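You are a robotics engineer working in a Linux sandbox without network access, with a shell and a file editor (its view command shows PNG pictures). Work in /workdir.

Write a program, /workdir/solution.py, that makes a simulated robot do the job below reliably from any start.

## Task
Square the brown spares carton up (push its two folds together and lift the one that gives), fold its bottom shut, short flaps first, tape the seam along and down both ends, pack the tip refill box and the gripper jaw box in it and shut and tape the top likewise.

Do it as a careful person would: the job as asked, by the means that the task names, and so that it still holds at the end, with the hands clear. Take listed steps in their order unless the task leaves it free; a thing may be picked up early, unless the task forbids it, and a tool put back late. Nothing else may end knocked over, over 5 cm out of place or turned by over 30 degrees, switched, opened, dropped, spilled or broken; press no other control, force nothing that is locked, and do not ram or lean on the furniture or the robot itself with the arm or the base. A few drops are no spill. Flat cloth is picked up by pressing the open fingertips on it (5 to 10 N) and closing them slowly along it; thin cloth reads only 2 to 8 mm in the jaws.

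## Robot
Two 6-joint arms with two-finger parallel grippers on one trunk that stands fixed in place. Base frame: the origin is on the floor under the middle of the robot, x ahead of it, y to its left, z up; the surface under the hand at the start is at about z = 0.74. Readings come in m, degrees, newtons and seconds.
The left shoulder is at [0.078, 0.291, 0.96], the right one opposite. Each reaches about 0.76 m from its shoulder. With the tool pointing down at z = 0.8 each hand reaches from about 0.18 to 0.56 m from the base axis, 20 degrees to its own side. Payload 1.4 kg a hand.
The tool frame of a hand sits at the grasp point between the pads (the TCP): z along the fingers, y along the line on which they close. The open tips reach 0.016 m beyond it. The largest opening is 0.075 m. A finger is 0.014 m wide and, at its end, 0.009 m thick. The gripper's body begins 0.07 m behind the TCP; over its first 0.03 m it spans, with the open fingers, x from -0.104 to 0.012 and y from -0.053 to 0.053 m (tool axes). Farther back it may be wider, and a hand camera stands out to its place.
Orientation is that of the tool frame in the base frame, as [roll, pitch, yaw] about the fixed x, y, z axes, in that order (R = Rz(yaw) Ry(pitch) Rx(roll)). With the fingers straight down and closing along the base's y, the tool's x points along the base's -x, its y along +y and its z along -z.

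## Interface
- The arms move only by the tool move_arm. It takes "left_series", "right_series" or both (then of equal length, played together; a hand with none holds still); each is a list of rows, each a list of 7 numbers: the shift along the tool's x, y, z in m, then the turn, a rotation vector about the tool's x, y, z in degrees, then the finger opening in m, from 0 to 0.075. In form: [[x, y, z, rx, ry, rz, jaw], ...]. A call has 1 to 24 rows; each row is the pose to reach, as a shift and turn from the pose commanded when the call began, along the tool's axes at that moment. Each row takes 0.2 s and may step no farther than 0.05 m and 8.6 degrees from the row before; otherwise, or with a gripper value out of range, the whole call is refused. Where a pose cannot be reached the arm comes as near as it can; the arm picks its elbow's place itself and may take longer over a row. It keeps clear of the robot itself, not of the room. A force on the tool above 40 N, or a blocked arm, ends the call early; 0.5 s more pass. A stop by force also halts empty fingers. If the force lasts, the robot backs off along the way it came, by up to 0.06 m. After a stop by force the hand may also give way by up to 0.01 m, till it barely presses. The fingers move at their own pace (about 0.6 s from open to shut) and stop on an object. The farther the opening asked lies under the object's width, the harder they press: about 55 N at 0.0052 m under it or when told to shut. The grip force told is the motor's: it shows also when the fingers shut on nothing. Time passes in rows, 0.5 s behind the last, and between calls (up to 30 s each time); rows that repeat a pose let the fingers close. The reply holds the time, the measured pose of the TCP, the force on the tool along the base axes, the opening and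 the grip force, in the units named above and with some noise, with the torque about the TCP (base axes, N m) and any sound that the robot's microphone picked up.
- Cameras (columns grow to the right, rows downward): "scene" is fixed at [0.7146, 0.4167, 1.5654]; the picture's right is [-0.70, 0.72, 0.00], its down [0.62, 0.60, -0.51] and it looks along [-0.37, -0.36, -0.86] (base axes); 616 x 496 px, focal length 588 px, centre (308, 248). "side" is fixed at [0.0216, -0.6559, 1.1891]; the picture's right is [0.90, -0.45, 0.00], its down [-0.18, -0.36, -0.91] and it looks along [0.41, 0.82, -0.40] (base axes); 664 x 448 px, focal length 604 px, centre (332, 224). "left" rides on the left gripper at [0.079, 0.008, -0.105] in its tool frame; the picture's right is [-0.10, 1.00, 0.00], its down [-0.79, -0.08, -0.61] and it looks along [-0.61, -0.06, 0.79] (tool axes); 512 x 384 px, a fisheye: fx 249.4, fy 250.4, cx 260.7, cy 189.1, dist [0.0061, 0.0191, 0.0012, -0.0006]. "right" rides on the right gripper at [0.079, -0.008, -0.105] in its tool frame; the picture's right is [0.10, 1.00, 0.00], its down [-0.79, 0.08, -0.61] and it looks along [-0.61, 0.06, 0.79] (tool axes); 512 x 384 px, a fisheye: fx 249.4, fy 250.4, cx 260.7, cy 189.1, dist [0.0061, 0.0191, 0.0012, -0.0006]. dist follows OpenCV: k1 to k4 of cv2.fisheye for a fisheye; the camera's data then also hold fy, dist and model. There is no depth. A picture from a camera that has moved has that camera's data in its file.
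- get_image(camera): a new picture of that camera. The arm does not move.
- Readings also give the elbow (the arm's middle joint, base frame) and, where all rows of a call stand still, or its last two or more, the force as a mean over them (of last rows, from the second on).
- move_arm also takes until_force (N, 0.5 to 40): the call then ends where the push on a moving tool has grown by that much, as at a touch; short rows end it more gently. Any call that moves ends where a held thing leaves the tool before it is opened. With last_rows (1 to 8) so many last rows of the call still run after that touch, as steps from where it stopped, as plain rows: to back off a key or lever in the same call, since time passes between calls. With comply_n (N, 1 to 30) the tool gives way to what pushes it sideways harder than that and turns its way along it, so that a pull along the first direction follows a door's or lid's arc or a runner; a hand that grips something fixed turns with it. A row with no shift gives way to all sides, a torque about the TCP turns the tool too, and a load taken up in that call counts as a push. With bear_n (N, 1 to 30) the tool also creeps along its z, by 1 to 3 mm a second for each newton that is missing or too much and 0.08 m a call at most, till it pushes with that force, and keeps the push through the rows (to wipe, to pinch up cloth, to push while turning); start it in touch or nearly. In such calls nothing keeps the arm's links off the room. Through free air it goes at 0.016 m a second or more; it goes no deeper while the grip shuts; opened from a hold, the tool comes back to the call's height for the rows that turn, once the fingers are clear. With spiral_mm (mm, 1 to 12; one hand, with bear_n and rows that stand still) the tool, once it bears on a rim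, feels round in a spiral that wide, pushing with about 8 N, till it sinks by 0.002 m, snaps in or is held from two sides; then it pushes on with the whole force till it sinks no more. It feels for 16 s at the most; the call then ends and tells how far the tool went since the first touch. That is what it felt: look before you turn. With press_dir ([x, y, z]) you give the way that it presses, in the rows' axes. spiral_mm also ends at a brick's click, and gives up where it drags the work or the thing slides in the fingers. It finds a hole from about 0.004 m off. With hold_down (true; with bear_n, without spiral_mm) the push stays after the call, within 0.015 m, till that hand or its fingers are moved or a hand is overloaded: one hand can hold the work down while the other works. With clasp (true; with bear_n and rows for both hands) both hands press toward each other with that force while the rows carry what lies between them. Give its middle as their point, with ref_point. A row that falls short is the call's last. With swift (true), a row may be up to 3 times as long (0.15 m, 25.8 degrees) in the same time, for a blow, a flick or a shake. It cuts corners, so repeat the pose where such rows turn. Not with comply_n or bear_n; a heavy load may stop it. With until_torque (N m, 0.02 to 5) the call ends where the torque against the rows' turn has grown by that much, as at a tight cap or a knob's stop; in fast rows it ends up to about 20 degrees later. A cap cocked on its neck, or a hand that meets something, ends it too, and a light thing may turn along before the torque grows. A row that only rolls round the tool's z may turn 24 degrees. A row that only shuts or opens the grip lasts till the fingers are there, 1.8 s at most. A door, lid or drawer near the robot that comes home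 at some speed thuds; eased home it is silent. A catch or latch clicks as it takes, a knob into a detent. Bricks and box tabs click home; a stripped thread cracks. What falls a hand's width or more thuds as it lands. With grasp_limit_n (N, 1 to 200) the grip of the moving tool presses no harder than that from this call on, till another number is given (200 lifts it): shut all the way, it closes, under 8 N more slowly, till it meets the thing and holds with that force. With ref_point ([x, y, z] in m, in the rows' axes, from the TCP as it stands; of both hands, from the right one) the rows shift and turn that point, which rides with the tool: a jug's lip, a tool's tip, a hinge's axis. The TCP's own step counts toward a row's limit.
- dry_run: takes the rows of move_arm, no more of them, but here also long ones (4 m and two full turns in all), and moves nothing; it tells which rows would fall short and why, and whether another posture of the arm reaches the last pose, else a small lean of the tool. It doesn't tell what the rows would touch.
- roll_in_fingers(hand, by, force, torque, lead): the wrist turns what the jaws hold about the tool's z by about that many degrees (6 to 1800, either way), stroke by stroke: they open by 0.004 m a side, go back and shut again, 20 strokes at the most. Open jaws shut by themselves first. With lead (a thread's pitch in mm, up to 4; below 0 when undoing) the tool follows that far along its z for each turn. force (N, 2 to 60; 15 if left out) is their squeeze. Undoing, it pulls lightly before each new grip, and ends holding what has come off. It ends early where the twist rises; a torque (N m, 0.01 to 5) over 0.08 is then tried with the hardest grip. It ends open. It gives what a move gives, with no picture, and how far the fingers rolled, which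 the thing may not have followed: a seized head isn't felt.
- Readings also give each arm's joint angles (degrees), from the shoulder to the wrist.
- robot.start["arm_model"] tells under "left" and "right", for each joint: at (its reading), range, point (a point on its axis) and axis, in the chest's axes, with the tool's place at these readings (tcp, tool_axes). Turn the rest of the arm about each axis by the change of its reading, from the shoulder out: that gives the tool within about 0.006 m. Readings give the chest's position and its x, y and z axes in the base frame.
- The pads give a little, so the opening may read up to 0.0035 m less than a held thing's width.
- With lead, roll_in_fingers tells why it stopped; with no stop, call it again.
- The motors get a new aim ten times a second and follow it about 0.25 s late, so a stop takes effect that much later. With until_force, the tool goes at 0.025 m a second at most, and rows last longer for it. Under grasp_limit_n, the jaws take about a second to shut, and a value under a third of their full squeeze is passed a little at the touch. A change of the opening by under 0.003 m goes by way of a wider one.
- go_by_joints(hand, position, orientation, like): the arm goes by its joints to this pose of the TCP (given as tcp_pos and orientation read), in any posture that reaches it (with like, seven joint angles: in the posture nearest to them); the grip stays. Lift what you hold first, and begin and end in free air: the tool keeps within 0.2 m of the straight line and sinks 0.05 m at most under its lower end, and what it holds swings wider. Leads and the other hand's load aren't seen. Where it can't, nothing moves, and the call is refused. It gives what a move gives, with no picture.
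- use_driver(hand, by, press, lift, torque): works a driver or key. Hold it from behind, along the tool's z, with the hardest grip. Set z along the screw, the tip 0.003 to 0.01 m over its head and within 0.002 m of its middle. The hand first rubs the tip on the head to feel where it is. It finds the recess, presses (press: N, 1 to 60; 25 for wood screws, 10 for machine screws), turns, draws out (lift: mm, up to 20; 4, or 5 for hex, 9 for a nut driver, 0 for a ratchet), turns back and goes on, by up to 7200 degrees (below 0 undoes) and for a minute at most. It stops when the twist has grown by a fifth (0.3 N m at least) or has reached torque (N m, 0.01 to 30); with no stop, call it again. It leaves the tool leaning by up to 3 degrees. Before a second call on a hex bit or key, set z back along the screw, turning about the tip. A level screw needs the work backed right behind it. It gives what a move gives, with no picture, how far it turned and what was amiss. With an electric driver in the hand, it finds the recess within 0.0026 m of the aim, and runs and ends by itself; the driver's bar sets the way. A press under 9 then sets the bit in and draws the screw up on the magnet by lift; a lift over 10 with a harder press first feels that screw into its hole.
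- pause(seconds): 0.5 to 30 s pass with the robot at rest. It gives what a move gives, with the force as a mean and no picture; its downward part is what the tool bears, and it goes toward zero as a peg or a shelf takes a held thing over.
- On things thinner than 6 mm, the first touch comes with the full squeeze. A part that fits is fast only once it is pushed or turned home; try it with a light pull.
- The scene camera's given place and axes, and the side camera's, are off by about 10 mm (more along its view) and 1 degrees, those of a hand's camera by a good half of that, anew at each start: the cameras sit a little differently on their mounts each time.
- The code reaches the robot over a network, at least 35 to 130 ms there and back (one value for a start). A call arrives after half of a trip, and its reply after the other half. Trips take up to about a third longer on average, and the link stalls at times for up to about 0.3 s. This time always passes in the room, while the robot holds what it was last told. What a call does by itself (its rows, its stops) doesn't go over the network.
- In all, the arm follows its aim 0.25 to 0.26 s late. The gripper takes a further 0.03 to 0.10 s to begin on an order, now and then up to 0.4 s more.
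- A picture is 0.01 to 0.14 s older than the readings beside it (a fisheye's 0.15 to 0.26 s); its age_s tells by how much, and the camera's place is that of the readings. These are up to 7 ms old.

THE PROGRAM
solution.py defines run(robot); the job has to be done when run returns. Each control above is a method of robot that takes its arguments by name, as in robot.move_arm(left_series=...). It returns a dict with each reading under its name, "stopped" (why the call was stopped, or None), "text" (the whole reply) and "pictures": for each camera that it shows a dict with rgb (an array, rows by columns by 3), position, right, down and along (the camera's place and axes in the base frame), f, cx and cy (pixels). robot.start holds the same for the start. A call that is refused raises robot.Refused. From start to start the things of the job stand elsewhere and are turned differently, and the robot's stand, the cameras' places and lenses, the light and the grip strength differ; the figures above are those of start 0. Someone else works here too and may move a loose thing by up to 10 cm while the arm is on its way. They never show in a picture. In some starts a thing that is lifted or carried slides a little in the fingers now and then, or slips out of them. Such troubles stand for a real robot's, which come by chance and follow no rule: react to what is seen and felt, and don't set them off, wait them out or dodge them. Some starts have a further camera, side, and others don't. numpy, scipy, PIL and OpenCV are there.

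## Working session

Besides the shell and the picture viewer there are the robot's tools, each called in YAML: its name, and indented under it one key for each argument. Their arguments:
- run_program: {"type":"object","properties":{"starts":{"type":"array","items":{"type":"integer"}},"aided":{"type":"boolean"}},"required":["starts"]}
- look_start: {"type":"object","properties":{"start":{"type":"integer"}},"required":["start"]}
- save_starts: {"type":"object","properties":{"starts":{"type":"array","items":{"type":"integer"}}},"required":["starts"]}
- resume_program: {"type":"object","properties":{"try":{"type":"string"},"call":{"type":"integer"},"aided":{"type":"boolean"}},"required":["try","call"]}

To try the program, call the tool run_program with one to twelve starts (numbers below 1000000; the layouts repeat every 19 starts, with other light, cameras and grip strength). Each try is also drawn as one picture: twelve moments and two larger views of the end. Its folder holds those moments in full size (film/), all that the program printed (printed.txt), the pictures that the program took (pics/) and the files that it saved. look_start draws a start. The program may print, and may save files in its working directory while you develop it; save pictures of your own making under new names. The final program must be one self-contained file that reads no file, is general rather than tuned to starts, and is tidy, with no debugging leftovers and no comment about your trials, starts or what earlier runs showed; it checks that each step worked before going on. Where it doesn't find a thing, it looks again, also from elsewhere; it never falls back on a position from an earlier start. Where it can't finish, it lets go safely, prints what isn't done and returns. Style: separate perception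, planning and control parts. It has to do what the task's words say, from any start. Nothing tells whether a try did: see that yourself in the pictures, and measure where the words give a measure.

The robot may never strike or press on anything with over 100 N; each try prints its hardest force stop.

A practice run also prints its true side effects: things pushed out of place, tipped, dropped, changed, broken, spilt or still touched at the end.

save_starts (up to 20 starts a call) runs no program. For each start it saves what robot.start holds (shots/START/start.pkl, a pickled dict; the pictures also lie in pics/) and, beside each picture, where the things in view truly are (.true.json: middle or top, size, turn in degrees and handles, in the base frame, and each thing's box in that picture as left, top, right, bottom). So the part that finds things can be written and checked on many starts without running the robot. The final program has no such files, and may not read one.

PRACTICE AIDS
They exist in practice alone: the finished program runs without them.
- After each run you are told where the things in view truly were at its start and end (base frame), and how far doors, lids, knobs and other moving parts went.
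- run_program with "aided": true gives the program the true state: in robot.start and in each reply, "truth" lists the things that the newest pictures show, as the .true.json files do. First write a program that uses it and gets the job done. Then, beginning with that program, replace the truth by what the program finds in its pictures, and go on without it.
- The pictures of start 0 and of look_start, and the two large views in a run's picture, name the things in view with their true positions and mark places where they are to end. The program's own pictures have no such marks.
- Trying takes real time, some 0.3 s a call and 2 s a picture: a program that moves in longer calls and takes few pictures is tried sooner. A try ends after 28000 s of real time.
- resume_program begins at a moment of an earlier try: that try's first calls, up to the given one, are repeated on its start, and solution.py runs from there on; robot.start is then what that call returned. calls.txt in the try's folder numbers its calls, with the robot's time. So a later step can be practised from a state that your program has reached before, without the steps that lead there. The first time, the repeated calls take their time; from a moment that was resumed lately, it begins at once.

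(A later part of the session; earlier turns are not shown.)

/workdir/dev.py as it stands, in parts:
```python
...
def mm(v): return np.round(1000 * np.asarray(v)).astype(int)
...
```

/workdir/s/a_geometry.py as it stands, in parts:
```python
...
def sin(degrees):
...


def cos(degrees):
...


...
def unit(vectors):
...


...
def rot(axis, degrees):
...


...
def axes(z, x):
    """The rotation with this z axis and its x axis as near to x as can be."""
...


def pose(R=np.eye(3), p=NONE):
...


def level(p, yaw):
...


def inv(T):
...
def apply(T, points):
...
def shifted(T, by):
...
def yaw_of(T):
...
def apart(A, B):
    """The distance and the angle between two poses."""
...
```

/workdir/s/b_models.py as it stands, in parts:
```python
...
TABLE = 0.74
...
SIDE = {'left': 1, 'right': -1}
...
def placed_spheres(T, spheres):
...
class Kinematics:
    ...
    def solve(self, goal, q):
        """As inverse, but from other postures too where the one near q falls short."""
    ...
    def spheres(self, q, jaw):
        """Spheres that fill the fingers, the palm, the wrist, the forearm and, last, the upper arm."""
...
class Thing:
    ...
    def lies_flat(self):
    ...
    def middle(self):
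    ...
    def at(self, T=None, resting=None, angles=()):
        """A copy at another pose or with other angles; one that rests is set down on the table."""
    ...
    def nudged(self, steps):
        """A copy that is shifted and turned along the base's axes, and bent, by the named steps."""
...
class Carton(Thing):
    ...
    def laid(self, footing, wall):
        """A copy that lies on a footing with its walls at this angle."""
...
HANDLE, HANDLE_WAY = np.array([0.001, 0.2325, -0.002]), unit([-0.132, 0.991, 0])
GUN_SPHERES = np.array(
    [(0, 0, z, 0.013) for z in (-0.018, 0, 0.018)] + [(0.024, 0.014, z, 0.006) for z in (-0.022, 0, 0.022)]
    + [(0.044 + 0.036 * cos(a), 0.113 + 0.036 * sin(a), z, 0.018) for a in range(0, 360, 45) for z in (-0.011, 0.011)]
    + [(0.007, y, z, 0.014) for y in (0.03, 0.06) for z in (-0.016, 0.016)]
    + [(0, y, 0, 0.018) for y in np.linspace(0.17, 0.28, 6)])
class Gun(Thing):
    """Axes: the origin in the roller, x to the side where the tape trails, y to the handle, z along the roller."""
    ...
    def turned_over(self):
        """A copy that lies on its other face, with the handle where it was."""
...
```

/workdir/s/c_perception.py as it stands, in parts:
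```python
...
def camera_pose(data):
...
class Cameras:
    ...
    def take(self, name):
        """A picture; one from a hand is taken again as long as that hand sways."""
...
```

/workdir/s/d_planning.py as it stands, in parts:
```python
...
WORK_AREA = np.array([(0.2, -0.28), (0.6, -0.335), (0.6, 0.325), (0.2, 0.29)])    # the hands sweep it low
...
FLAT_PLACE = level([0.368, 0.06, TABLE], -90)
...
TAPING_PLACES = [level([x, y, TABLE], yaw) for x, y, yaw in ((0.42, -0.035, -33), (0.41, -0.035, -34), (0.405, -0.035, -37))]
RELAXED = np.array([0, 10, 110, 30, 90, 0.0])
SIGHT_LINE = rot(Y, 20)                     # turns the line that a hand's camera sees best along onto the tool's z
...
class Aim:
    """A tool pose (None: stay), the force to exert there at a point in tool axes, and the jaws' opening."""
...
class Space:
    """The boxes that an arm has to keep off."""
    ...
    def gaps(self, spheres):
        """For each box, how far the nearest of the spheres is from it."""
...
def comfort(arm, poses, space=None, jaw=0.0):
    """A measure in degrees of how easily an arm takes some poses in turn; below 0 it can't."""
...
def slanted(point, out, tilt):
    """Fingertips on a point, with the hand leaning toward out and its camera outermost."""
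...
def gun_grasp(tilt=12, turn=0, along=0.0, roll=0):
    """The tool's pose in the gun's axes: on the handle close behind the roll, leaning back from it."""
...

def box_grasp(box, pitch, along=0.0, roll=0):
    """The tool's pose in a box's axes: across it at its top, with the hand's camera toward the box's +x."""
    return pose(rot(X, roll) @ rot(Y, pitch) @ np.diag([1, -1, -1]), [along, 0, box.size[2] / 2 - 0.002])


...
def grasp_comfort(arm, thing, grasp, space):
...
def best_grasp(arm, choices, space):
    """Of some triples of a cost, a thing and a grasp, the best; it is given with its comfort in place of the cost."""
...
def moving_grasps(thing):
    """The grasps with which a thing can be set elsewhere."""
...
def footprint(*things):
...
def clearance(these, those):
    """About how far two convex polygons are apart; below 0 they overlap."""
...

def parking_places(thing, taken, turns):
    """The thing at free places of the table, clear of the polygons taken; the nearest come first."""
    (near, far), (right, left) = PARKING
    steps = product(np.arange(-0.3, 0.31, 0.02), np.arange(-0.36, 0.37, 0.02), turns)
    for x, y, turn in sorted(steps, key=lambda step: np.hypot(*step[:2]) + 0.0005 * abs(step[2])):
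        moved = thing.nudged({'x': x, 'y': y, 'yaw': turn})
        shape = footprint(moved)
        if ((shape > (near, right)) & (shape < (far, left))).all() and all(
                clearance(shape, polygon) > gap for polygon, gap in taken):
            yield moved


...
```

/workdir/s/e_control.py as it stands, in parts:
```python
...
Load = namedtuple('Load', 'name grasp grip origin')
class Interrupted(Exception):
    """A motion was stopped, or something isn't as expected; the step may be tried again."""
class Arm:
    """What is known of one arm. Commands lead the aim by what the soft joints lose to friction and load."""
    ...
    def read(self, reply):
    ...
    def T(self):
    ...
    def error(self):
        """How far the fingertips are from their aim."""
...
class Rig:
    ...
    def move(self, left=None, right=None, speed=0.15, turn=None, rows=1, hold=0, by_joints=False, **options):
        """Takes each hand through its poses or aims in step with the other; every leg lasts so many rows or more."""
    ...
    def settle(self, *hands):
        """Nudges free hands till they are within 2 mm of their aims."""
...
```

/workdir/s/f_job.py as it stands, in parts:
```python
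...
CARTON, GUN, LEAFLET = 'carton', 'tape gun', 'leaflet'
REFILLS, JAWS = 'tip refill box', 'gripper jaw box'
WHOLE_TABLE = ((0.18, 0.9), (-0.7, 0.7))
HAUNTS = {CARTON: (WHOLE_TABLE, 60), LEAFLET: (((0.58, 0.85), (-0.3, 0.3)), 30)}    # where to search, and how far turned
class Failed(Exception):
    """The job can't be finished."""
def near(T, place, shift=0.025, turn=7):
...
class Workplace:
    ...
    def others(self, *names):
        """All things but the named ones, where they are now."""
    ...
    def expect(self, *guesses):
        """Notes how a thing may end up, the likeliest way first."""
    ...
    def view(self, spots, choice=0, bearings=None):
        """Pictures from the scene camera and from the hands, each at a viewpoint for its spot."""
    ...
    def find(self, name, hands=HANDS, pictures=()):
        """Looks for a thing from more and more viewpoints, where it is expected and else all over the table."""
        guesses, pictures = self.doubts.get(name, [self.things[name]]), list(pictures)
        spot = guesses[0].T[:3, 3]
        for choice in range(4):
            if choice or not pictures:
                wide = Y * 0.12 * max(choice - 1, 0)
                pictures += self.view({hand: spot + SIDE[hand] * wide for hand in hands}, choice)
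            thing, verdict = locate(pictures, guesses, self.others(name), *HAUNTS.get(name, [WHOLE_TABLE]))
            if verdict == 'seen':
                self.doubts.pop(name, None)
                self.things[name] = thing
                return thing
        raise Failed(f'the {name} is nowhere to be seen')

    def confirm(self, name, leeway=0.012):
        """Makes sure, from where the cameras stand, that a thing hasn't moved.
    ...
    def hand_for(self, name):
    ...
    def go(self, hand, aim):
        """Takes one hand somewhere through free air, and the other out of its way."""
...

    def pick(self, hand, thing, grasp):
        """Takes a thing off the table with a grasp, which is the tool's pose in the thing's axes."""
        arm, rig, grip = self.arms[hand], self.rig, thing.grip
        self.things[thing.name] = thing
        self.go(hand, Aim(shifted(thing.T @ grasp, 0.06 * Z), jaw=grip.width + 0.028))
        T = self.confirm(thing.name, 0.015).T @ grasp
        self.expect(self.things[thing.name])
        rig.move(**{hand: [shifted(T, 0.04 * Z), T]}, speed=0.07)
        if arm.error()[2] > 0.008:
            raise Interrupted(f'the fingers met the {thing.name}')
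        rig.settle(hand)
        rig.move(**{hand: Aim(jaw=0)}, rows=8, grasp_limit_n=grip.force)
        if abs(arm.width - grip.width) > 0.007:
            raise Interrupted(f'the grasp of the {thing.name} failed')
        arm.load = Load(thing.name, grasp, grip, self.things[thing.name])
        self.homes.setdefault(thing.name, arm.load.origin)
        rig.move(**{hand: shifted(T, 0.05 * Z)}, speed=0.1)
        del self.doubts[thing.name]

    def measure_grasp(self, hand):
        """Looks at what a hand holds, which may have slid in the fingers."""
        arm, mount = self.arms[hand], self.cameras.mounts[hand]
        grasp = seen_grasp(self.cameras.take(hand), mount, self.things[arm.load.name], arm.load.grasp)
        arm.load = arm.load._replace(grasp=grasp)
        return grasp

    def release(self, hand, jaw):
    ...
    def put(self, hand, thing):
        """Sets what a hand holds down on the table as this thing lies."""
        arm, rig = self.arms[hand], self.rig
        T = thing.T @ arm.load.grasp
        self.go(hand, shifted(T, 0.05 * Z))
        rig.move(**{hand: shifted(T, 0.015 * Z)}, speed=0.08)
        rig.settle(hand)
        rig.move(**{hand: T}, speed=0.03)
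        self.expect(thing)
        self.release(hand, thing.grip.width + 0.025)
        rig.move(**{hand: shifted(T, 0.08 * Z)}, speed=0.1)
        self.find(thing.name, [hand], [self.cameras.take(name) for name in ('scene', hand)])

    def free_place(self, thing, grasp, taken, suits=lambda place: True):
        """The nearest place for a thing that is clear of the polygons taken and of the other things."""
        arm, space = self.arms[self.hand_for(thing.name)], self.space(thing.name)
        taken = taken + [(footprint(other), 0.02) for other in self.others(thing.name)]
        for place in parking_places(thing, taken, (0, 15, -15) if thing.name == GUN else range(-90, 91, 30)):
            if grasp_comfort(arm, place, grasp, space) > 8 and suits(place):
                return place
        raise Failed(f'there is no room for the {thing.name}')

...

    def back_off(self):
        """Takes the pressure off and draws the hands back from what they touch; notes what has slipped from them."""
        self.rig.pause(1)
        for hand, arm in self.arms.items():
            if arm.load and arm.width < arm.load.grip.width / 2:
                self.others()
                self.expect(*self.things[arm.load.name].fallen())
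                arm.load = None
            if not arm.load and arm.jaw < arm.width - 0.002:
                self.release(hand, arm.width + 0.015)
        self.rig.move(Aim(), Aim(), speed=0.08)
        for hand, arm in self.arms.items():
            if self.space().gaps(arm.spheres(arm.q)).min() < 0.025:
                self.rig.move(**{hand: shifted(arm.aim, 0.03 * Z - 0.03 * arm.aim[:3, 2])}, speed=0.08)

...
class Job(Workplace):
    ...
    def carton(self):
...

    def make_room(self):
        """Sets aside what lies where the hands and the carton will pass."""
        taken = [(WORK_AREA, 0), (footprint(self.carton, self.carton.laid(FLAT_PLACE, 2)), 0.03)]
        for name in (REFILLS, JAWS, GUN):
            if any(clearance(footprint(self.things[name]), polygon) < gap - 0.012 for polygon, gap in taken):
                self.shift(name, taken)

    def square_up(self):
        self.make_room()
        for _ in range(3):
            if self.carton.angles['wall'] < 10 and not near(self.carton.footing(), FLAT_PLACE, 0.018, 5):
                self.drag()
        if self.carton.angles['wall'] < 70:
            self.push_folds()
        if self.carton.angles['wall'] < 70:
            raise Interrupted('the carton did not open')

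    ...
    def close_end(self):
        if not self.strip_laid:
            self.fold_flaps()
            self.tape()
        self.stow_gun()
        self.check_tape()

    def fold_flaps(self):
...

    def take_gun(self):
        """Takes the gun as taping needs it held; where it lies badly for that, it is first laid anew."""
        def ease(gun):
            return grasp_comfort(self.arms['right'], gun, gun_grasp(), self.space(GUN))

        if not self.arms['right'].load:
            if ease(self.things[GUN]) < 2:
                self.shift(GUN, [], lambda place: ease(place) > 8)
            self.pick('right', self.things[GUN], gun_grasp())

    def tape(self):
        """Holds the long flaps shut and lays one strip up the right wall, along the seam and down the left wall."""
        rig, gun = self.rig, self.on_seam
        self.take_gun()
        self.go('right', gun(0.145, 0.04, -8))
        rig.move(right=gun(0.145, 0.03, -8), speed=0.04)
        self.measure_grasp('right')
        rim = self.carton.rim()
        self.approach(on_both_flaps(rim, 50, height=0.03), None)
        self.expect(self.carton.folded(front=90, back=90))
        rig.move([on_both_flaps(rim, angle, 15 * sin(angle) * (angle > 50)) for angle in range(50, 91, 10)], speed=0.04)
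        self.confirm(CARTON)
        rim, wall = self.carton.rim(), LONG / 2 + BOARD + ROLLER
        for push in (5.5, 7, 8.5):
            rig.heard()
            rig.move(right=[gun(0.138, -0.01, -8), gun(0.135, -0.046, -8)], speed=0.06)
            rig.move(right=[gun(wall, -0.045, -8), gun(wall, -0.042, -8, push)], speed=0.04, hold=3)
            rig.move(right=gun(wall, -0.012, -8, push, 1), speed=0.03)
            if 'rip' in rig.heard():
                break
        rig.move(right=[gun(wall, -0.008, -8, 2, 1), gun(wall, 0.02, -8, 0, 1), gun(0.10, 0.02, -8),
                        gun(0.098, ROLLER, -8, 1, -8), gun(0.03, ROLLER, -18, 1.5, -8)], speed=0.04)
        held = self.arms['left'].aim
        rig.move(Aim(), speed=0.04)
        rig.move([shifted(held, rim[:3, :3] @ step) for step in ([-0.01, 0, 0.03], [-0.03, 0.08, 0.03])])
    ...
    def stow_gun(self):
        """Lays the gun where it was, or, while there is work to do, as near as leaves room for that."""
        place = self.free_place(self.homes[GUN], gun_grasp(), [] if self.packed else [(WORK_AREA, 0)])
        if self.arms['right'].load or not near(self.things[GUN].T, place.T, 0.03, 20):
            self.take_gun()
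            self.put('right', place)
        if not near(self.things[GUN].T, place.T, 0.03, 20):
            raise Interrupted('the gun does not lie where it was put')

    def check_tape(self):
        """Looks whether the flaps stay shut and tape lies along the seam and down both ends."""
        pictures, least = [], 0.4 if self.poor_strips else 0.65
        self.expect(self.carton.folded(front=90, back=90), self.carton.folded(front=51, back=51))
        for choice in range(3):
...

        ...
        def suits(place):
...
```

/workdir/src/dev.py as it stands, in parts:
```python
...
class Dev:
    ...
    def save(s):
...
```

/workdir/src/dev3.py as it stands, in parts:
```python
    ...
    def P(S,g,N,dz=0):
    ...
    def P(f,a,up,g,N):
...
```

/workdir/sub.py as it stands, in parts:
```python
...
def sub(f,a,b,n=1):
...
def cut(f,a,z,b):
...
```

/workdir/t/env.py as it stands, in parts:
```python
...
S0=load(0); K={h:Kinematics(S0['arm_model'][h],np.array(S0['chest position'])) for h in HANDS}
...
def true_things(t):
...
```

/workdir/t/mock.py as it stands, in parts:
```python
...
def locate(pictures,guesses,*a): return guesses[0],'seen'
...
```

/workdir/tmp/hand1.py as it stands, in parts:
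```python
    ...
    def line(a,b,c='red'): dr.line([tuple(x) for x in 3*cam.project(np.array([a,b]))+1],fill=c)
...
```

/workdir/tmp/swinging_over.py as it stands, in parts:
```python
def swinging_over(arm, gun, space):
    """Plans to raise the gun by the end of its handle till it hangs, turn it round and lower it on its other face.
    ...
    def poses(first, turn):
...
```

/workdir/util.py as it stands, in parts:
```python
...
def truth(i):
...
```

```bash
cd /workdir; python3 - <<'E'
from sub import *
cut('f',"        spot = guesses[0].T[:3, 3]\n","            if verdict == 'seen':",'''        thing, verdict = guesses[0], 'hidden'
        for choice in range(4):
            if choice or not pictures:
                wide = Y * 0.12 * max(choice - 1, 0) * (verdict != 'glimpsed')
                pictures += self.view({hand: thing.middle() + SIDE[hand] * wide for hand in hands}, choice)
            thing, verdict = locate(pictures, guesses, self.others(name), *HAUNTS.get(name, [WHOLE_TABLE]))
''')
cut('f',"    def free_place(","    def back_off",'''    def laid(self, thing, grasp):
        """How a thing that is held with a grasp is best laid down: the gun as it first lay, or else on its other face."""
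        if not isinstance(thing, Gun):
            return thing
        home = self.homes.get(thing.name, thing)
        return home if grasp[2, 2] < 0 else home.turned_over()

    def free_place(self, hand, thing, grasp, taken, suits=lambda place: True, turns=range(-180, 180, 30)):
        """The nearest place for a thing that is clear of the polygons taken and of the other things."""
        space = self.space(thing.name)
        taken = taken + [(footprint(other), 0.02) for other in self.others(thing.name)]
        for place in parking_places(thing, taken, [turn for turn in turns if abs(turn) <= thing.period / 2]):
            if grasp_comfort(self.arms[hand], place, grasp, space) > 8 and suits(place):
                return place
        raise Failed(f'there is no room for the {thing.name}')

    def shift(self, name, taken, suits=lambda place: True):
        """Sets a thing elsewhere."""
        hand = self.hand_for(name)
        ease, thing, grasp = best_grasp(self.arms[hand], moving_grasps(self.things[name]), self.space(name))
        if ease < -10:
            raise Failed(f'the {name} is out of reach')
        place = self.free_place(hand, self.laid(thing, grasp), grasp, taken, suits)
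        self.pick(hand, thing, grasp)
        self.put(hand, place)

    def put_back(self, hand, taken=()):
        """Sets what a hand holds down near where it was taken."""
        load = self.arms[hand].load
        if load:
            self.put(hand, self.free_place(hand, self.laid(load.origin, load.grasp), load.grasp, list(taken)))

''')
cut('f',"    def make_room(self):","        for _ in range(3):\n            if self.carton.angles['wall'] < 10 and not",'''    def make_room(self, *more):
        """Sets aside what lies where the hands and the carton will pass."""
        taken = [(WORK_AREA, 0), *more]
        for name in (REFILLS, JAWS, GUN):
            if name in self.things and self.things[name].resting is not None and not self.arms[self.hand_for(name)].load and any(
                    clearance(footprint(self.things[name]), polygon) < gap - 0.012 for polygon, gap in taken):
                self.shift(name, taken)

    def square_up(self):
        self.make_room((footprint(self.carton, self.carton.laid(FLAT_PLACE, 2)), 0.03))
''')
sub('f',"if name in self.things and self.things[name].resting is not None and not self.arms[self.hand_for(name)].load and any(","if name in self.things and not self.arms[self.hand_for(name)].load and any(")
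sub('f',"""        if not self.strip_laid:
            self.fold_flaps()""","""        if not self.strip_laid:
            self.make_room()
            self.fold_flaps()""")
cut('f',"        if not self.arms['right'].load:\n            if ease(","    def tape(self)",'''        load = self.arms['right'].load
        if load and apart(load.grasp, gun_grasp())[1] > 10:
            self.put_back('right')
        if not self.arms['right'].load:
            if self.things[GUN].T[2, 2] < 0 or not self.things[GUN].lies_flat() or ease(self.things[GUN]) < 2:
                self.shift(GUN, [], lambda place: place.T[2, 2] < 0 or ease(place) > 8)
            if self.things[GUN].T[2, 2] < 0:
                raise Failed('the gun lies on its other face')
            self.pick('right', self.things[GUN], gun_grasp())

''')
cut('f',"        place = self.free_place(self.homes[GUN]","    def check_tape",'''        def stowed():
            return self.things[GUN].T[2, 2] > 0.99 and near(self.things[GUN].T, place.T, 0.03, 20)

        place = self.free_place('right', self.homes[GUN], gun_grasp(), [] if self.packed else [(WORK_AREA, 0)], turns=(0, 15, -15))
        if self.arms['right'].load or not stowed():
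            self.take_gun()
            self.put('right', place)
        if not stowed():
            raise Interrupted('the gun does not lie where it was put')

''')
E
grep -n "FALLING_ROOM" s/*.py | head -3; cat t/mock.py | head -60
```

```text
s/c_perception.py:18:FALLING_ROOM = ((0.17, 0.8), (-0.75, 0.5), (TABLE - 0.01, TABLE + 0.28))    # where a dropped thing may have come to rest
s/c_perception.py:327:    low, high = np.array(FALLING_ROOM).T
exec(open('/workdir/t/env.py').read())
FOUND=pickle.load(open('/workdir/tmp/found.pkl','rb'))
LOW=[]; EX=np.r_[np.zeros(26),np.full(25,0.003),np.zeros(4),0,0,0,0,-0.005,0.012,0.02,0,0.03,0.03,0.02,np.full(7,0.035),0.045,np.full(5,0.03)]
class Mock:
    class Refused(Exception): pass
    def __init__(s,i):
        s.start=load(i); s.cur=dict(s.start); s.n=0; s.job=None; s.notes={}; s.pics=0
        s.cmd={h:pose(Rotation.from_euler('xyz',s.start[h+'_orientation'],degrees=True).as_matrix(),s.start[h+'_tcp_pos']) for h in K}
    def note(s,kind,val):
        f=sys._getframe(1); names=[]
        while f:
            if f.f_code.co_filename.endswith('f_job.py') and f.f_code.co_name not in('attempt','run','<lambda>'): names.append(f'{f.f_code.co_name}:{f.f_lineno}')
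            f=f.f_back
        k=('<'.join(names[:2]),kind); s.notes[k]=min(s.notes.get(k,9e9),val)
    def move_arm(s,**kw):
        s.cur=dict(s.cur,pictures={},stopped=None,text=''); s.n+=1
        track={h:[(np.array(s.cur[h+'_joint angles'])[JOINTS],s.cur[h+'_grip_width'])] for h in K}
        for h in K:
            rows=kw.get(h+'_series')
            if not rows: continue
            q=track[h][0][0]; P=np.eye(4)
            for r in rows:
                D=twist(np.array(r[:6])); d,a=apart(P,D); P=D
                assert d<=0.05 and a<=8.6
                q,e=K[h].inverse(s.cmd[h]@D,q); track[h].append((q,r[6]))
                if e>2e-3: s.note(h+' unreachable',-1000*e)
            s.cmd[h]=T=s.cmd[h]@D; w=r[6]; arm=s.job.arms[h]
            if w==0 and 'grasp_limit_n' in kw: w=min((t for t in s.job.others() if t.grip),key=lambda t:length(t.corners().mean(0)-T[:3,3])).grip.width
            elif arm.load: w=arm.load.grip.width
            s.cur.update({h+'_tcp_pos':list(T[:3,3]),h+'_orientation':list(Rotation.from_matrix(T[:3,:3]).as_euler('xyz',degrees=True)),h+'_joint angles':list(np.insert(q,2,0)),h+'_grip_width':w})
            e=K[h].inverse(arm.aim,arm.q_aim)[1]
            if e>2e-3: s.note(h+' aim unreachable',-1000*e)
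        held=[a.load.name for a in s.job.arms.values() if a.load]; caller=sys._getframe(3).f_code.co_name
        spaces={t.name:Space(t.solids()) for t in s.job.things.values() if t.name not in held and t.name not in s.job.packed and not(t.grip and t.T[2,3]>0.7 and length((t.T-s.job.carton.T)[:2,3])<0.06) and (t.name!='carton' and t.name not in s.job.doubts or caller=='travel')}
        for i in range(1,max(map(len,track.values()))):
            S={}
            for h in K:
                q,w=track[h][min(i,len(track[h])-1)]; arm=s.job.arms[h]; S[h]=K[h].spheres(q,w)
                if arm.load: S[h]=np.vstack([placed_spheres(K[h].forward(q)@inv(arm.load.grasp),arm.load.grip.spheres),S[h]])
                if len(track[h])>1:
                    for n,sp in spaces.items():
                        g=sp.gaps(S[h][:-UPPER_ARM])
                        if g[:-5].min()<0.008: s.note(h+' near '+n,1000*g[:-5].min())
                    g=Space([]).gaps(S[h][:-UPPER_ARM])[:4].min()
                    if g<0.015: s.note(h+' near stand',1000*g)
            if caller!='travel' and not s.job.unseen and sys._getframe(3).f_code.co_name not in('pick','put','release','pack','drag') and sys._getframe(4).f_code.co_name not in('pick','put','release','pack','drag') and not held:
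                for h in K: LOW.append((sys._getframe(3).f_code.co_name,S[h][S[h][:,2]-S[h][:,3]<0.812]))
            g=gap_between(*[V[-79:]+np.c_[np.zeros((79,3)),EX] for V in S.values()])+0.035
            if g<0.012: s.note("arms",1000*g)
        s.cur['t']+=0.5+0.2*(max(map(len,track.values()))-1); return s.cur
    def go_by_joints(s,**k): raise s.Refused
    def pause(s,seconds): s.cur['t']+=seconds; return s.cur
class Cams:
    def __init__(s,r): s.r=r; s.mounts={'left':0,'right':0,'scene':camera_pose(r.start['pictures']['scene'])}
    def take(s,n): s.r.pics+=1
def layout(i):
    T=true_things(truth(i))
    for n,t in(('carton',Carton()),('leaflet',leaflet()),('tape gun',Gun()),(REFILLS,Box(REFILLS,(0.135,0.052,0.042),'yellow')),(JAWS,Box(JAWS,(0.125,0.05,0.036),'blue'))):
        if n not in T:
            if FOUND[i,n][0,3]<2: T[n]=t.at(FOUND[i,n])
```

```bash
cd /workdir; export OMP_NUM_THREADS=1; python3 - <<'E'
from sub import *
sub('f',"suits=lambda place: True, turns=range(-180, 180, 30)):","suits=lambda place: True, most_turn=180):")
sub('f',"parking_places(thing, taken, [turn for turn in turns if abs(turn) <= thing.period / 2])","parking_places(thing, taken, min(most_turn, thing.period / 2))")
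sub('f',", turns=(0, 15, -15))",", most_turn=15)")
sub('d',"def parking_places(thing, taken, turns):","def parking_places(thing, taken, most_turn):")
sub('d',"    steps = product(np.arange(-0.3,","    turns = [turn for turn in (0, 15, -15, 30, -30, 60, -60, 90, -90, 135, -135, 180) if abs(turn) <= most_turn]\n    steps = product(np.arange(-0.3,")
E
time python3 t/mock.py 4 2>&1 | tail -40
```

```text
== 4  shift tip refill box 0,40,-60; shift gripper jaw box -20,-60,-60; shift tape gun 0,-20,-90;The carton is packed, shut and taped.
   calls 486 pics 184 t 1008 cpu 70 gun 0,0,0 place [0.405, -0.035]
   approach:282<true_up:477 route lack right -21
   fold_short_flaps:528<fold_flaps:503 arms 10
   bend_front_flap:545<fold_flaps:510 arms 10
   tape:616<close_end:496 right near stand 10
   view:58<find:68 route lack left -10
   approach:282<splay:666 route lack right -35
   approach:282<splay:666 arms -2
   approach:283<splay:666 arms 5
   splay:668<open_wide:678 arms 10
   approach:282<bend_back_flap:556 right near stand 12
   approach:283<bend_back_flap:556 right near stand 14
   bend_back_flap:562<fold_flaps:512 right near stand 4
real	1m11.421s
user	1m10.748s
sys	0m0.245s
```

```bash
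cd /workdir; export OMP_NUM_THREADS=1; python3 - <<'E'
from sub import *
sub('d',"np.hypot(*step[:2]) + 0.0005 * abs(step[2]))","np.hypot(*step[:2]) + abs(step[2]) / 2000 + (step[2] / 300) ** 2)")
E
cat > tmp/flip1.py <<'E'
exec(open('t/env.py').read())
arm=Arm('right',S0)
def plan(az,r,top=50):
    out=rot(Z,az)@X; A=np.array([0.078,-0.291,TABLE])+r*out; L=0.286; B=A+L*out
    def tool(foot,way,angle,lift=0.0):
        return slanted(foot+L*(way*cos(angle)+Z*sin(angle))+Z*(0.028*cos(angle)+lift),-out,top*sin(angle))@pose(p=0.01*Z)
    return [tool(B,-out,a) for a in range(0,85,14)]+[tool(B,-out,90,0.025),tool(A,out,90,0.025)]+[tool(A,out,a,-0.004) for a in range(84,-1,-14)]
for top in (30,45,60):
  for az in (-70,-50,-30,-10):
    print(top,az,[round(comfort(arm,plan(az,r,top),Space([]),0.03)) for r in (0.17,0.2,0.23,0.26,0.29,0.32)])
E
python3 tmp/flip1.py
```

```text
30 -70 [-26, -2, -549, -543, -59, -537]
30 -50 [-44, -7, -24, -542, -70, -88]
30 -30 [-5, -16, -48, -541, -538, -115]
30 -10 [-2, -7, -49, -70, -537, -112]
45 -70 [-26, -2, -15, -38, -84, -106]
45 -50 [-44, -7, -24, -45, -62, -92]
45 -30 [-5, -16, -37, -62, -94, -85]
45 -10 [-2, -9, -52, -71, -560, -559]
60 -70 [-26, -2, -38, -53, -64, -106]
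60 -50 [-44, -7, -11, -47, -69, -77]
60 -30 [-5, -16, -23, -44, -80, -115]
60 -10 [-2, -28, -32, -52, -91, -82]
```

```bash
cd /workdir; export OMP_NUM_THREADS=1; cat >> tmp/flip1.py <<'E'
q=RELAXED
for k,T in enumerate(plan(-50,0.23,45)):
    q,m=arm.kinematics.solve(T,q); print(mm(T[:3,3]),q,round(1000*m),mm(Space([]).gaps(arm.kinematics.spheres(q,0.03)[:-6]).min()))
E
sed -i 's/^for top in (30,45,60):/for top in ():/' tmp/flip1.py; python3 tmp/flip1.py
```

```text
[ 226 -467  768] [-46.   22.4 132.4  25.3  90.    4. ] 0 1
[ 231 -474  836] [-45.6   3.  135.3  30.8  90.8   4.3] 0 22
[ 247 -493  899] [-45.5  -7.6 130.5  36.   91.6   4.2] 0 32
[ 273 -523  952] [-45.7  -9.4 121.9  37.4  92.1   3.7] 0 62
[ 307 -564  993] [-46.2  -4.6 111.2  36.1  92.3   3. ] 0 111
[ 347 -611 1018] [-46.7   4.8  98.4  34.6  92.2   2.4] 0 171
[ 390 -663 1027] [-47.2  18.   81.7  35.6  91.9   2. ] 0 165
[ 410 -686 1051] [-47.4  26.1  65.1  43.8  91.8   1.8] 0 155
[ 226 -467 1051] [-42.5 -37.6 122.1  50.6  95.3   5.3] 0 39
[ 245 -490 1023] [-43.8 -32.3 126.5  41.2  94.4   4.4] 0 24
[ 289 -542 1014] [-45.6 -14.9 117.2  35.5  93.    3.3] 0 83
[ 329 -590  989] [-46.6   2.8 104.9  35.1  92.1   2.7] 0 144
[ 362 -630  948] [-47.2  21.   89.3  39.7  91.4   2.4] 0 162
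[ 388 -661  895] [-47.6  40.4  69.3  49.2  90.9   2.2] 0 139
[ 404 -680  832] [-47.9  64.4  38.8  65.9  90.4   2.1] 0 76
[ 410 -686  764] [-48.   90.9   2.   85.1  90.    2. ] 25 6
```

```bash
cd /workdir; export OMP_NUM_THREADS=1; cat > tmp/flip1.py <<'E'
exec(open('t/env.py').read())
arm=Arm('right',S0)
def plan(az,r,top=45,last=30,r1=0.27):
    out=rot(Z,az)@X; O=np.array([0.078,-0.291,TABLE]); L=0.286; B=O+(r1+L)*out; A=O+r*out
    def tool(foot,way,angle,pitch,lift=0.0):
        return slanted(foot+L*(way*cos(angle)+Z*sin(angle))+Z*(0.028*cos(angle)+lift),-out,pitch+(top-pitch)*sin(angle))@pose(p=0.01*Z)
    return [tool(B,-out,a,0) for a in range(0,85,14)]+[tool(B,-out,90,0,0.025),tool(A,out,90,0,0.025)]+[tool(A,out,a,last,-0.004) for a in range(84,-1,-14)]
for last in (25,35):
  for az in (-70,-50,-30,-10):
    print(last,az,[round(comfort(arm,plan(az,r,45,last),Space([]),0.03)) for r in (0.17,0.2,0.23,0.26,0.29,0.32)])
E
python3 tmp/flip1.py; python3 - <<'E'
exec(open('/workdir/t/env.py').read())
for i in range(19):
    T=true_things(truth(i)); print(i,{k[:5]:(mm(v.middle()[:2]).tolist(),round(yaw_of(v.T))) for k,v in T.items() if k!='carton'})
E
```

```text
25 -70 [16, 16, 16, 16, 16, -6]
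25 -50 [16, 16, 16, 16, 16, -29]
25 -30 [16, 16, 16, 16, 15, -8]
25 -10 [16, 16, 16, 16, 8, -14]
35 -70 [18, 18, 18, 18, 18, 18]
35 -50 [18, 18, 18, 18, 18, 18]
35 -30 [18, 18, 18, 18, 18, 18]
35 -10 [16, 16, 16, 16, 16, 16]
0 {'tip r': ([371, 332], 128), 'gripp': ([510, -242], 130), 'tape ': ([322, -372], 0), 'leafl': ([714, 69], -77)}
1 {'tip r': ([516, 347], 1), 'gripp': ([578, -242], -132), 'tape ': ([372, -372], 0)}
2 {'tip r': ([485, 206], -52), 'gripp': ([536, -480], -148), 'tape ': ([322, -522], 0)}
3 {'tip r': ([438, 363], 97), 'gripp': ([518, -272], 24), 'tape ': ([322, -322], 0)}
4 {'tip r': ([560, 330], -103), 'gripp': ([529, -304], 68), 'tape ': ([272, -322], 0)}
5 {'tip r': ([410, 257], -146), 'gripp': ([416, -334], -77)}
6 {'tip r': ([460, 464], -58), 'gripp': ([447, -165], 159), 'tape ': ([272, -322], 0)}
7 {'tip r': ([388, 368], 81), 'gripp': ([451, -188], -69), 'tape ': ([272, -322], 0), 'leafl': ([686, 182], -80)}
8 {'tip r': ([516, 189], -163), 'gripp': ([710, -278], -119), 'tape ': ([372, -472], 0)}
9 {'tip r': ([427, 354], -7), 'gripp': ([452, -199], 6), 'tape ': ([272, -372], 0)}
10 {'tip r': ([391, 257], -16), 'gripp': ([579, -369], -167), 'tape ': ([322, -422], 0)}
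11 {'tip r': ([516, 300], -117), 'gripp': ([582, -341], 148), 'tape ': ([322, -422], 0)}
12 {'tip r': ([488, 367], -111), 'gripp': ([467, -250], 139), 'tape ': ([272, -372], 0)}
13 {'tip r': ([410, 324], -34), 'gripp': ([485, -340], 105), 'tape ': ([272, -472], 0), 'leafl': ([693, -86], -97)}
14 {'tip r': ([474, 351], -91), 'gripp': ([618, -192], -130), 'tape ': ([322, -322], 0), 'leafl': ([730, 104], -91)}
15 {'tip r': ([595, 313], 46), 'gripp': ([467, -464], -60), 'tape ': ([272, -472], 0)}
16 {'tip r': ([435, 225], 155), 'gripp': ([622, -292], 169), 'tape ': ([372, -422], 0)}
17 {'tip r': ([336, 296], -126), 'gripp': ([613, -287], -9), 'tape ': ([322, -422], 0), 'leafl': ([682, 21], -91)}
18 {'tip r': ([478, 353], 61), 'gripp': ([510, -376], -88), 'tape ': ([322, -372], 0)}
```

```bash
cd /workdir; export OMP_NUM_THREADS=1; python3 - <<'E'
from sub import *
sub('d',"def box_grasp(box,",'''def swinging_over(gun):
    """Plans to raise the gun by the end of its handle till it hangs, draw it in and lower it on its other face.

    It swings between the fingers while its head rests on the table. Gives the tool's and the gun's poses.
    """
    inward, end, size = unit(gun.T[:3, :3] @ HANDLE_WAY * [1, 1, 0]), HANDLE + 0.04 * HANDLE_WAY, 0.286
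    foot = np.array([*(apply(gun.T, end) - size * inward)[:2], TABLE])
    tools, guns = [], []
    for angle, drawn, lift in ([(angle, 0, 0) for angle in range(0, 85, 14)] + [(90, 0, 0.03), (90, 0.33, 0.03)]
                               + [(angle, 0.33, -0.004 * sin(angle)) for angle in range(96, 181, 14)]):
        point = foot + (size * cos(angle) + drawn) * inward + (size * sin(angle) + 0.028 * abs(cos(angle)) + lift) * Z
        pitch = np.interp(angle, (0, 90, 180), (0, 45, 22))
        tools.append(pose(axes(-inward * sin(pitch) - Z * cos(pitch), inward), point))
        guns.append(pose(rot(np.cross(inward, Z), angle) @ gun.T[:3, :3], point) @ pose(p=-end))
    return tools, guns


def swing_comfort(arm, gun, space):
    tools, guns = swinging_over(gun)
    swept = np.vstack([placed_spheres(T, GUN_SPHERES) for T in guns[1:]])
    return min(2000 * space.gaps(swept)[:-1].min() - 20, comfort(arm, tools, space, 0.05))


def box_grasp(box,''')
sub('d',"RELAXED = ","SWINGING_PLACE = level([0.42, -0.71, TABLE], 56) @ pose(rot(Y, 180))     # of a gun that lies on its wrong face\nRELAXED = ")
cut('f',"    def pick(self","    def measure_grasp",'''    def grip(self, hand, thing, grasp, force):
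        """Shuts the fingers on a thing with a grasp, which is the tool's pose in the thing's axes."""
        arm, rig = self.arms[hand], self.rig
        self.things[thing.name] = thing
        self.go(hand, Aim(shifted(thing.T @ grasp, 0.06 * Z), jaw=thing.grip.width + 0.028))
        T = self.confirm(thing.name, 0.015).T @ grasp
        self.expect(self.things[thing.name])
        rig.move(**{hand: [shifted(T, 0.04 * Z), T]}, speed=0.07)
        if arm.error()[2] > 0.008:
            raise Interrupted(f'the fingers met the {thing.name}')
        rig.settle(hand)
        rig.move(**{hand: Aim(jaw=0)}, rows=8, grasp_limit_n=force)
        if abs(arm.width - thing.grip.width) > 0.007:
            raise Interrupted(f'the grasp of the {thing.name} failed')

    def pick(self, hand, thing, grasp):
        arm = self.arms[hand]
        self.grip(hand, thing, grasp, thing.grip.force)
        arm.load = Load(thing.name, grasp, thing.grip, self.things[thing.name])
        self.homes.setdefault(thing.name, arm.load.origin)
        self.rig.move(**{hand: shifted(arm.aim, 0.05 * Z)}, speed=0.1)
        del self.doubts[thing.name]

''')
cut('f',"        self.expect(thing)\n        self.release(hand, thing.grip","    def laid",'''        self.leave(hand, thing)

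    def leave(self, hand, thing):
        """Lets go of a thing that rests on the table, and looks how it lies."""
        self.expect(thing)
        self.release(hand, thing.grip.width + 0.025)
        self.rig.move(**{hand: shifted(self.arms[hand].aim, 0.08 * Z)}, speed=0.1)
        self.find(thing.name, [hand], [self.cameras.take(name) for name in ('scene', hand)])

''')
cut('f',"    def laid(","    def free_place",'''    def laid(self, thing, grasp):
        """Where a thing that is held with a grasp is best laid: the gun as it first lay, or where it can be swung over."""
        if not isinstance(thing, Gun):
            return thing
        return self.homes.get(GUN, thing) if grasp[2, 2] < 0 else thing.at(SWINGING_PLACE, resting=True)

''')
cut('f',"        hand = self.hand_for(name)\n        ease, thing, grasp = best_grasp","        if ease < -10",'''        hand, space = self.hand_for(name), self.space(name)
        choices = [(cost + 15 * (grasp_comfort(self.arms[hand], self.laid(thing, grasp), grasp, space) < 8), thing, grasp)
                   for cost, thing, grasp in moving_grasps(self.things[name])]
        ease, thing, grasp = best_grasp(self.arms[hand], choices, space)
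''')
cut('f',"    def take_gun","    def tape(self)",'''    def take_gun(self):
        """Takes the gun as taping needs it held; where it lies badly for that, it is first laid anew."""
        arm = self.arms['right']

        def ease(gun):
            if not gun.lies_flat():
                return -np.inf
            if gun.T[2, 2] < 0:
                return swing_comfort(arm, gun, self.space(GUN))
            return grasp_comfort(arm, gun, gun_grasp(), self.space(GUN))

        for _ in range(8):
            gun = self.things[GUN]
            if arm.load and apart(arm.load.grasp, gun_grasp())[1] < 10:
                return
            if arm.load:
                self.put_back('right')
            elif ease(gun) < 2:
                self.shift(GUN, [], lambda place: ease(place) > 8)
            elif gun.T[2, 2] < 0:
                self.swing_gun_over()
            else:
                self.pick('right', gun, gun_grasp())
        raise Failed('the gun cannot be taken')

    def swing_gun_over(self):
        """Lays the gun on its other face, with a grip so light that it swings between the fingers."""
        gun = self.things[GUN]
        self.grip('right', gun, inv(gun.T) @ swinging_over(gun)[0][0], 12)
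        tools, guns = swinging_over(self.things[GUN])
        self.rig.move(right=tools, speed=0.08)
        self.leave('right', gun.at(guns[-1]))

''')
E
cat > tmp/flip1.py <<'E'
exec(open('t/env.py').read())
arm=Arm('right',S0)
g=Gun().at(SWINGING_PLACE); t,G=swinging_over(g)
print(g.T[:3,:3]@HANDLE_WAY, mm(t[0][:3,3]), mm(t[-1][:3,3]), mm(G[-1][:3,3]), G[-1][:3,:3].round(3), mm(footprint(g)).min(0),mm(footprint(g)).max(0))
t0=time.time()
for dx,dy,yaw in ((0,0,0),(0.03,0,0),(0,0.03,0),(0.03,0.03,0),(0.06,0.06,-15),(0.05,0.03,0),(0.08,0.08,15),(0.12,0.14,15),(0.16,0.2,30)):
    print(dx,dy,yaw,swing_comfort(arm,g.nudged(dict(x=dx,y=dy,yaw=yaw)),Space([])))
print(time.time()-t0)
E
python3 tmp/flip1.py
```

```text
[-0.7  0.7  0. ] [ 197 -554  768] [ 378 -715  768] [ 197 -512  770] [[-0.8  0.7  0. ]
 [-0.7 -0.8  0. ]
 [ 0.   0.   1. ]] [ 171 -743] [ 439 -530]
0 0 0 16.793190337595018
0.03 0 0 -8.986696242521191
0 0.03 0 -7.2619044758632505
0.03 0.03 0 20.962848035295593
0.06 0.06 -15 23.998445252861163
0.05 0.03 0 7.507661961179748
0.08 0.08 15 8.400633037677451
0.12 0.14 15 15.736159704966548
0.16 0.2 30 -9.21746121650095
0.6569218635559082
```

View /workdir/start0/pics/000_scene.png

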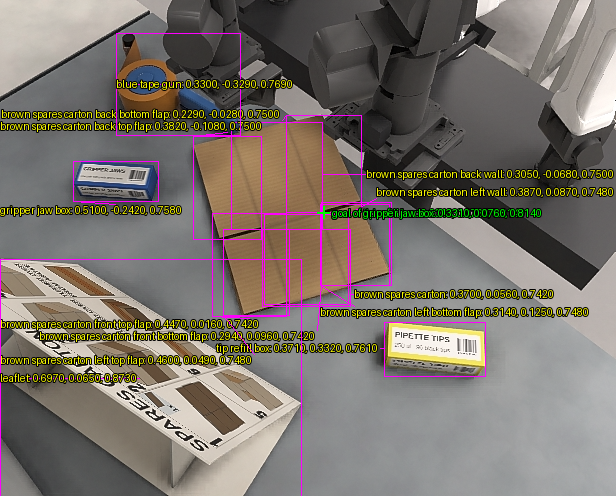

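```bash
cd /workdir; export OMP_NUM_THREADS=1; python3 - <<'E'
exec(open('/workdir/t/env.py').read())
ims=[]
for i in (0,2,8,13,15,16):
    d=load(i)['pictures']['scene']; T=camera_pose(d)
    xs,ys=np.meshgrid(np.arange(0.1,0.9,0.003),np.arange(-0.9,-0.1,0.003)[::-1]); P=apply(inv(T),np.stack([xs,ys,xs*0+TABLE],-1))
    uv=(P[...,:2]/P[...,2:]*d['f']+[d['cx'],d['cy']]).astype(np.float32)
    im=cv2.remap(d['rgb'],uv[...,0],uv[...,1],cv2.INTER_LINEAR)
    for y in (-0.5,-0.6,-0.7,-0.8): cv2.line(im,(0,int((-0.1-y)/0.003)),(15,int((-0.1-y)/0.003)),(255,0,0))
    ims.append(im)
Image.fromarray(np.vstack([np.hstack(ims[:3]),np.hstack(ims[3:])])).save('tmp/a.png')
E
```

```text
(no output)
```

View /workdir/tmp/a.png

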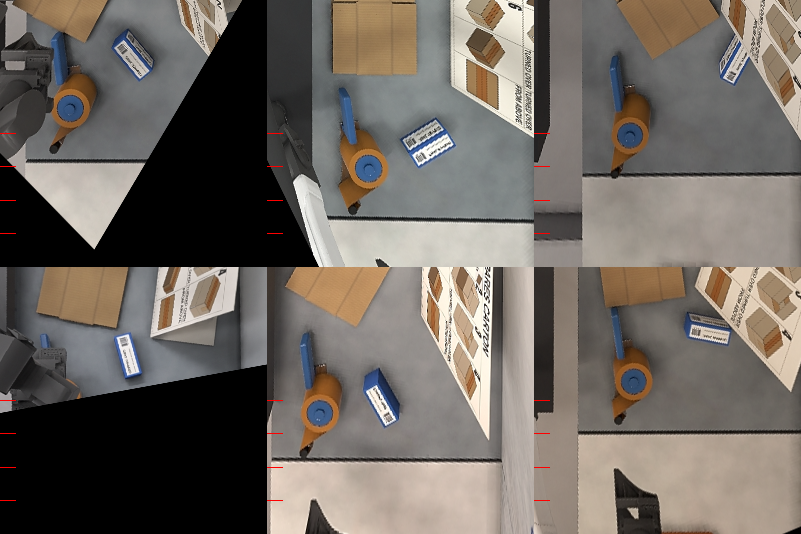

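```bash
cd /workdir; export OMP_NUM_THREADS=1; ls shots | tr '\n' ' '; python3 - <<'E'
exec(open('/workdir/t/env.py').read())
ims=[]
for i in range(20):
    S=load(i%19); im=0
    xs,ys=np.meshgrid(np.arange(0.1,1.0,0.005),np.arange(-0.9,0.9,0.005)[::-1]); im=np.zeros((*xs.shape,3),np.uint8)
    for cam in ('side','scene'):
        if cam not in S['pictures']: continue
        d=S['pictures'][cam]; T=camera_pose(d)
        P=apply(inv(T),np.stack([xs,ys,xs*0+TABLE],-1))
        uv=(P[...,:2]/P[...,2:]*d['f']+[d['cx'],d['cy']]).astype(np.float32)
        a=cv2.remap(d['rgb'],uv[...,0],uv[...,1],cv2.INTER_LINEAR); m=(a.sum(-1)>0)&(P[...,2]>0); im[m]=a[m]
    px=lambda x,y:(int((x-0.1)/0.005),int((0.895-y)/0.005))
    cv2.rectangle(im,px(0.22,-0.65),px(0.7,0.55),(255,0,0)); cv2.putText(im,str(i),(140,15),0,0.5,(0,255,0))
    ims.append(im)
Image.fromarray(np.vstack([np.hstack(ims[:7]),np.hstack(ims[7:14]),np.hstack(ims[13:20])])).save('tmp/a.png')
E
```

```text
0 1 10 11 12 13 14 15 16 17 18 2 3 4 5 6 7 8 9 
```

View /workdir/tmp/a.png

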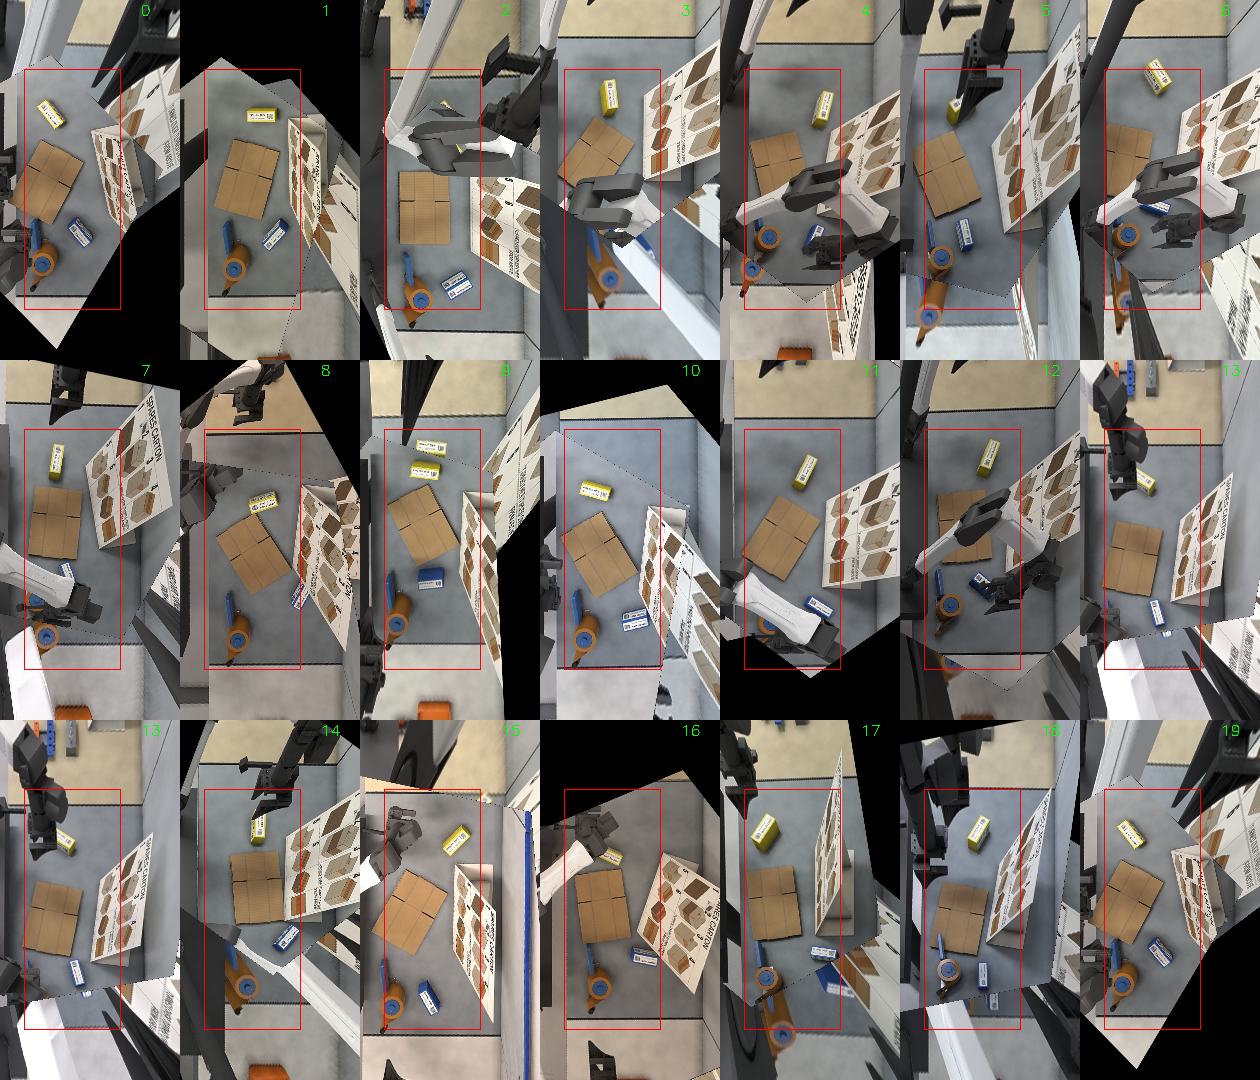

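```bash
cd /workdir; python3 - <<'E'
exec(open('/workdir/t/env.py').read())
ims=[cv2.resize(load(i)['pictures'][c]['rgb'],(600,440)) for i,c in ((8,'scene'),(16,'scene'),(3,'side'),(4,'side'))]
Image.fromarray(np.vstack([np.hstack(ims[:2]),np.hstack(ims[2:])])).save('tmp/a.png')
E
```

```text
(no output)
```

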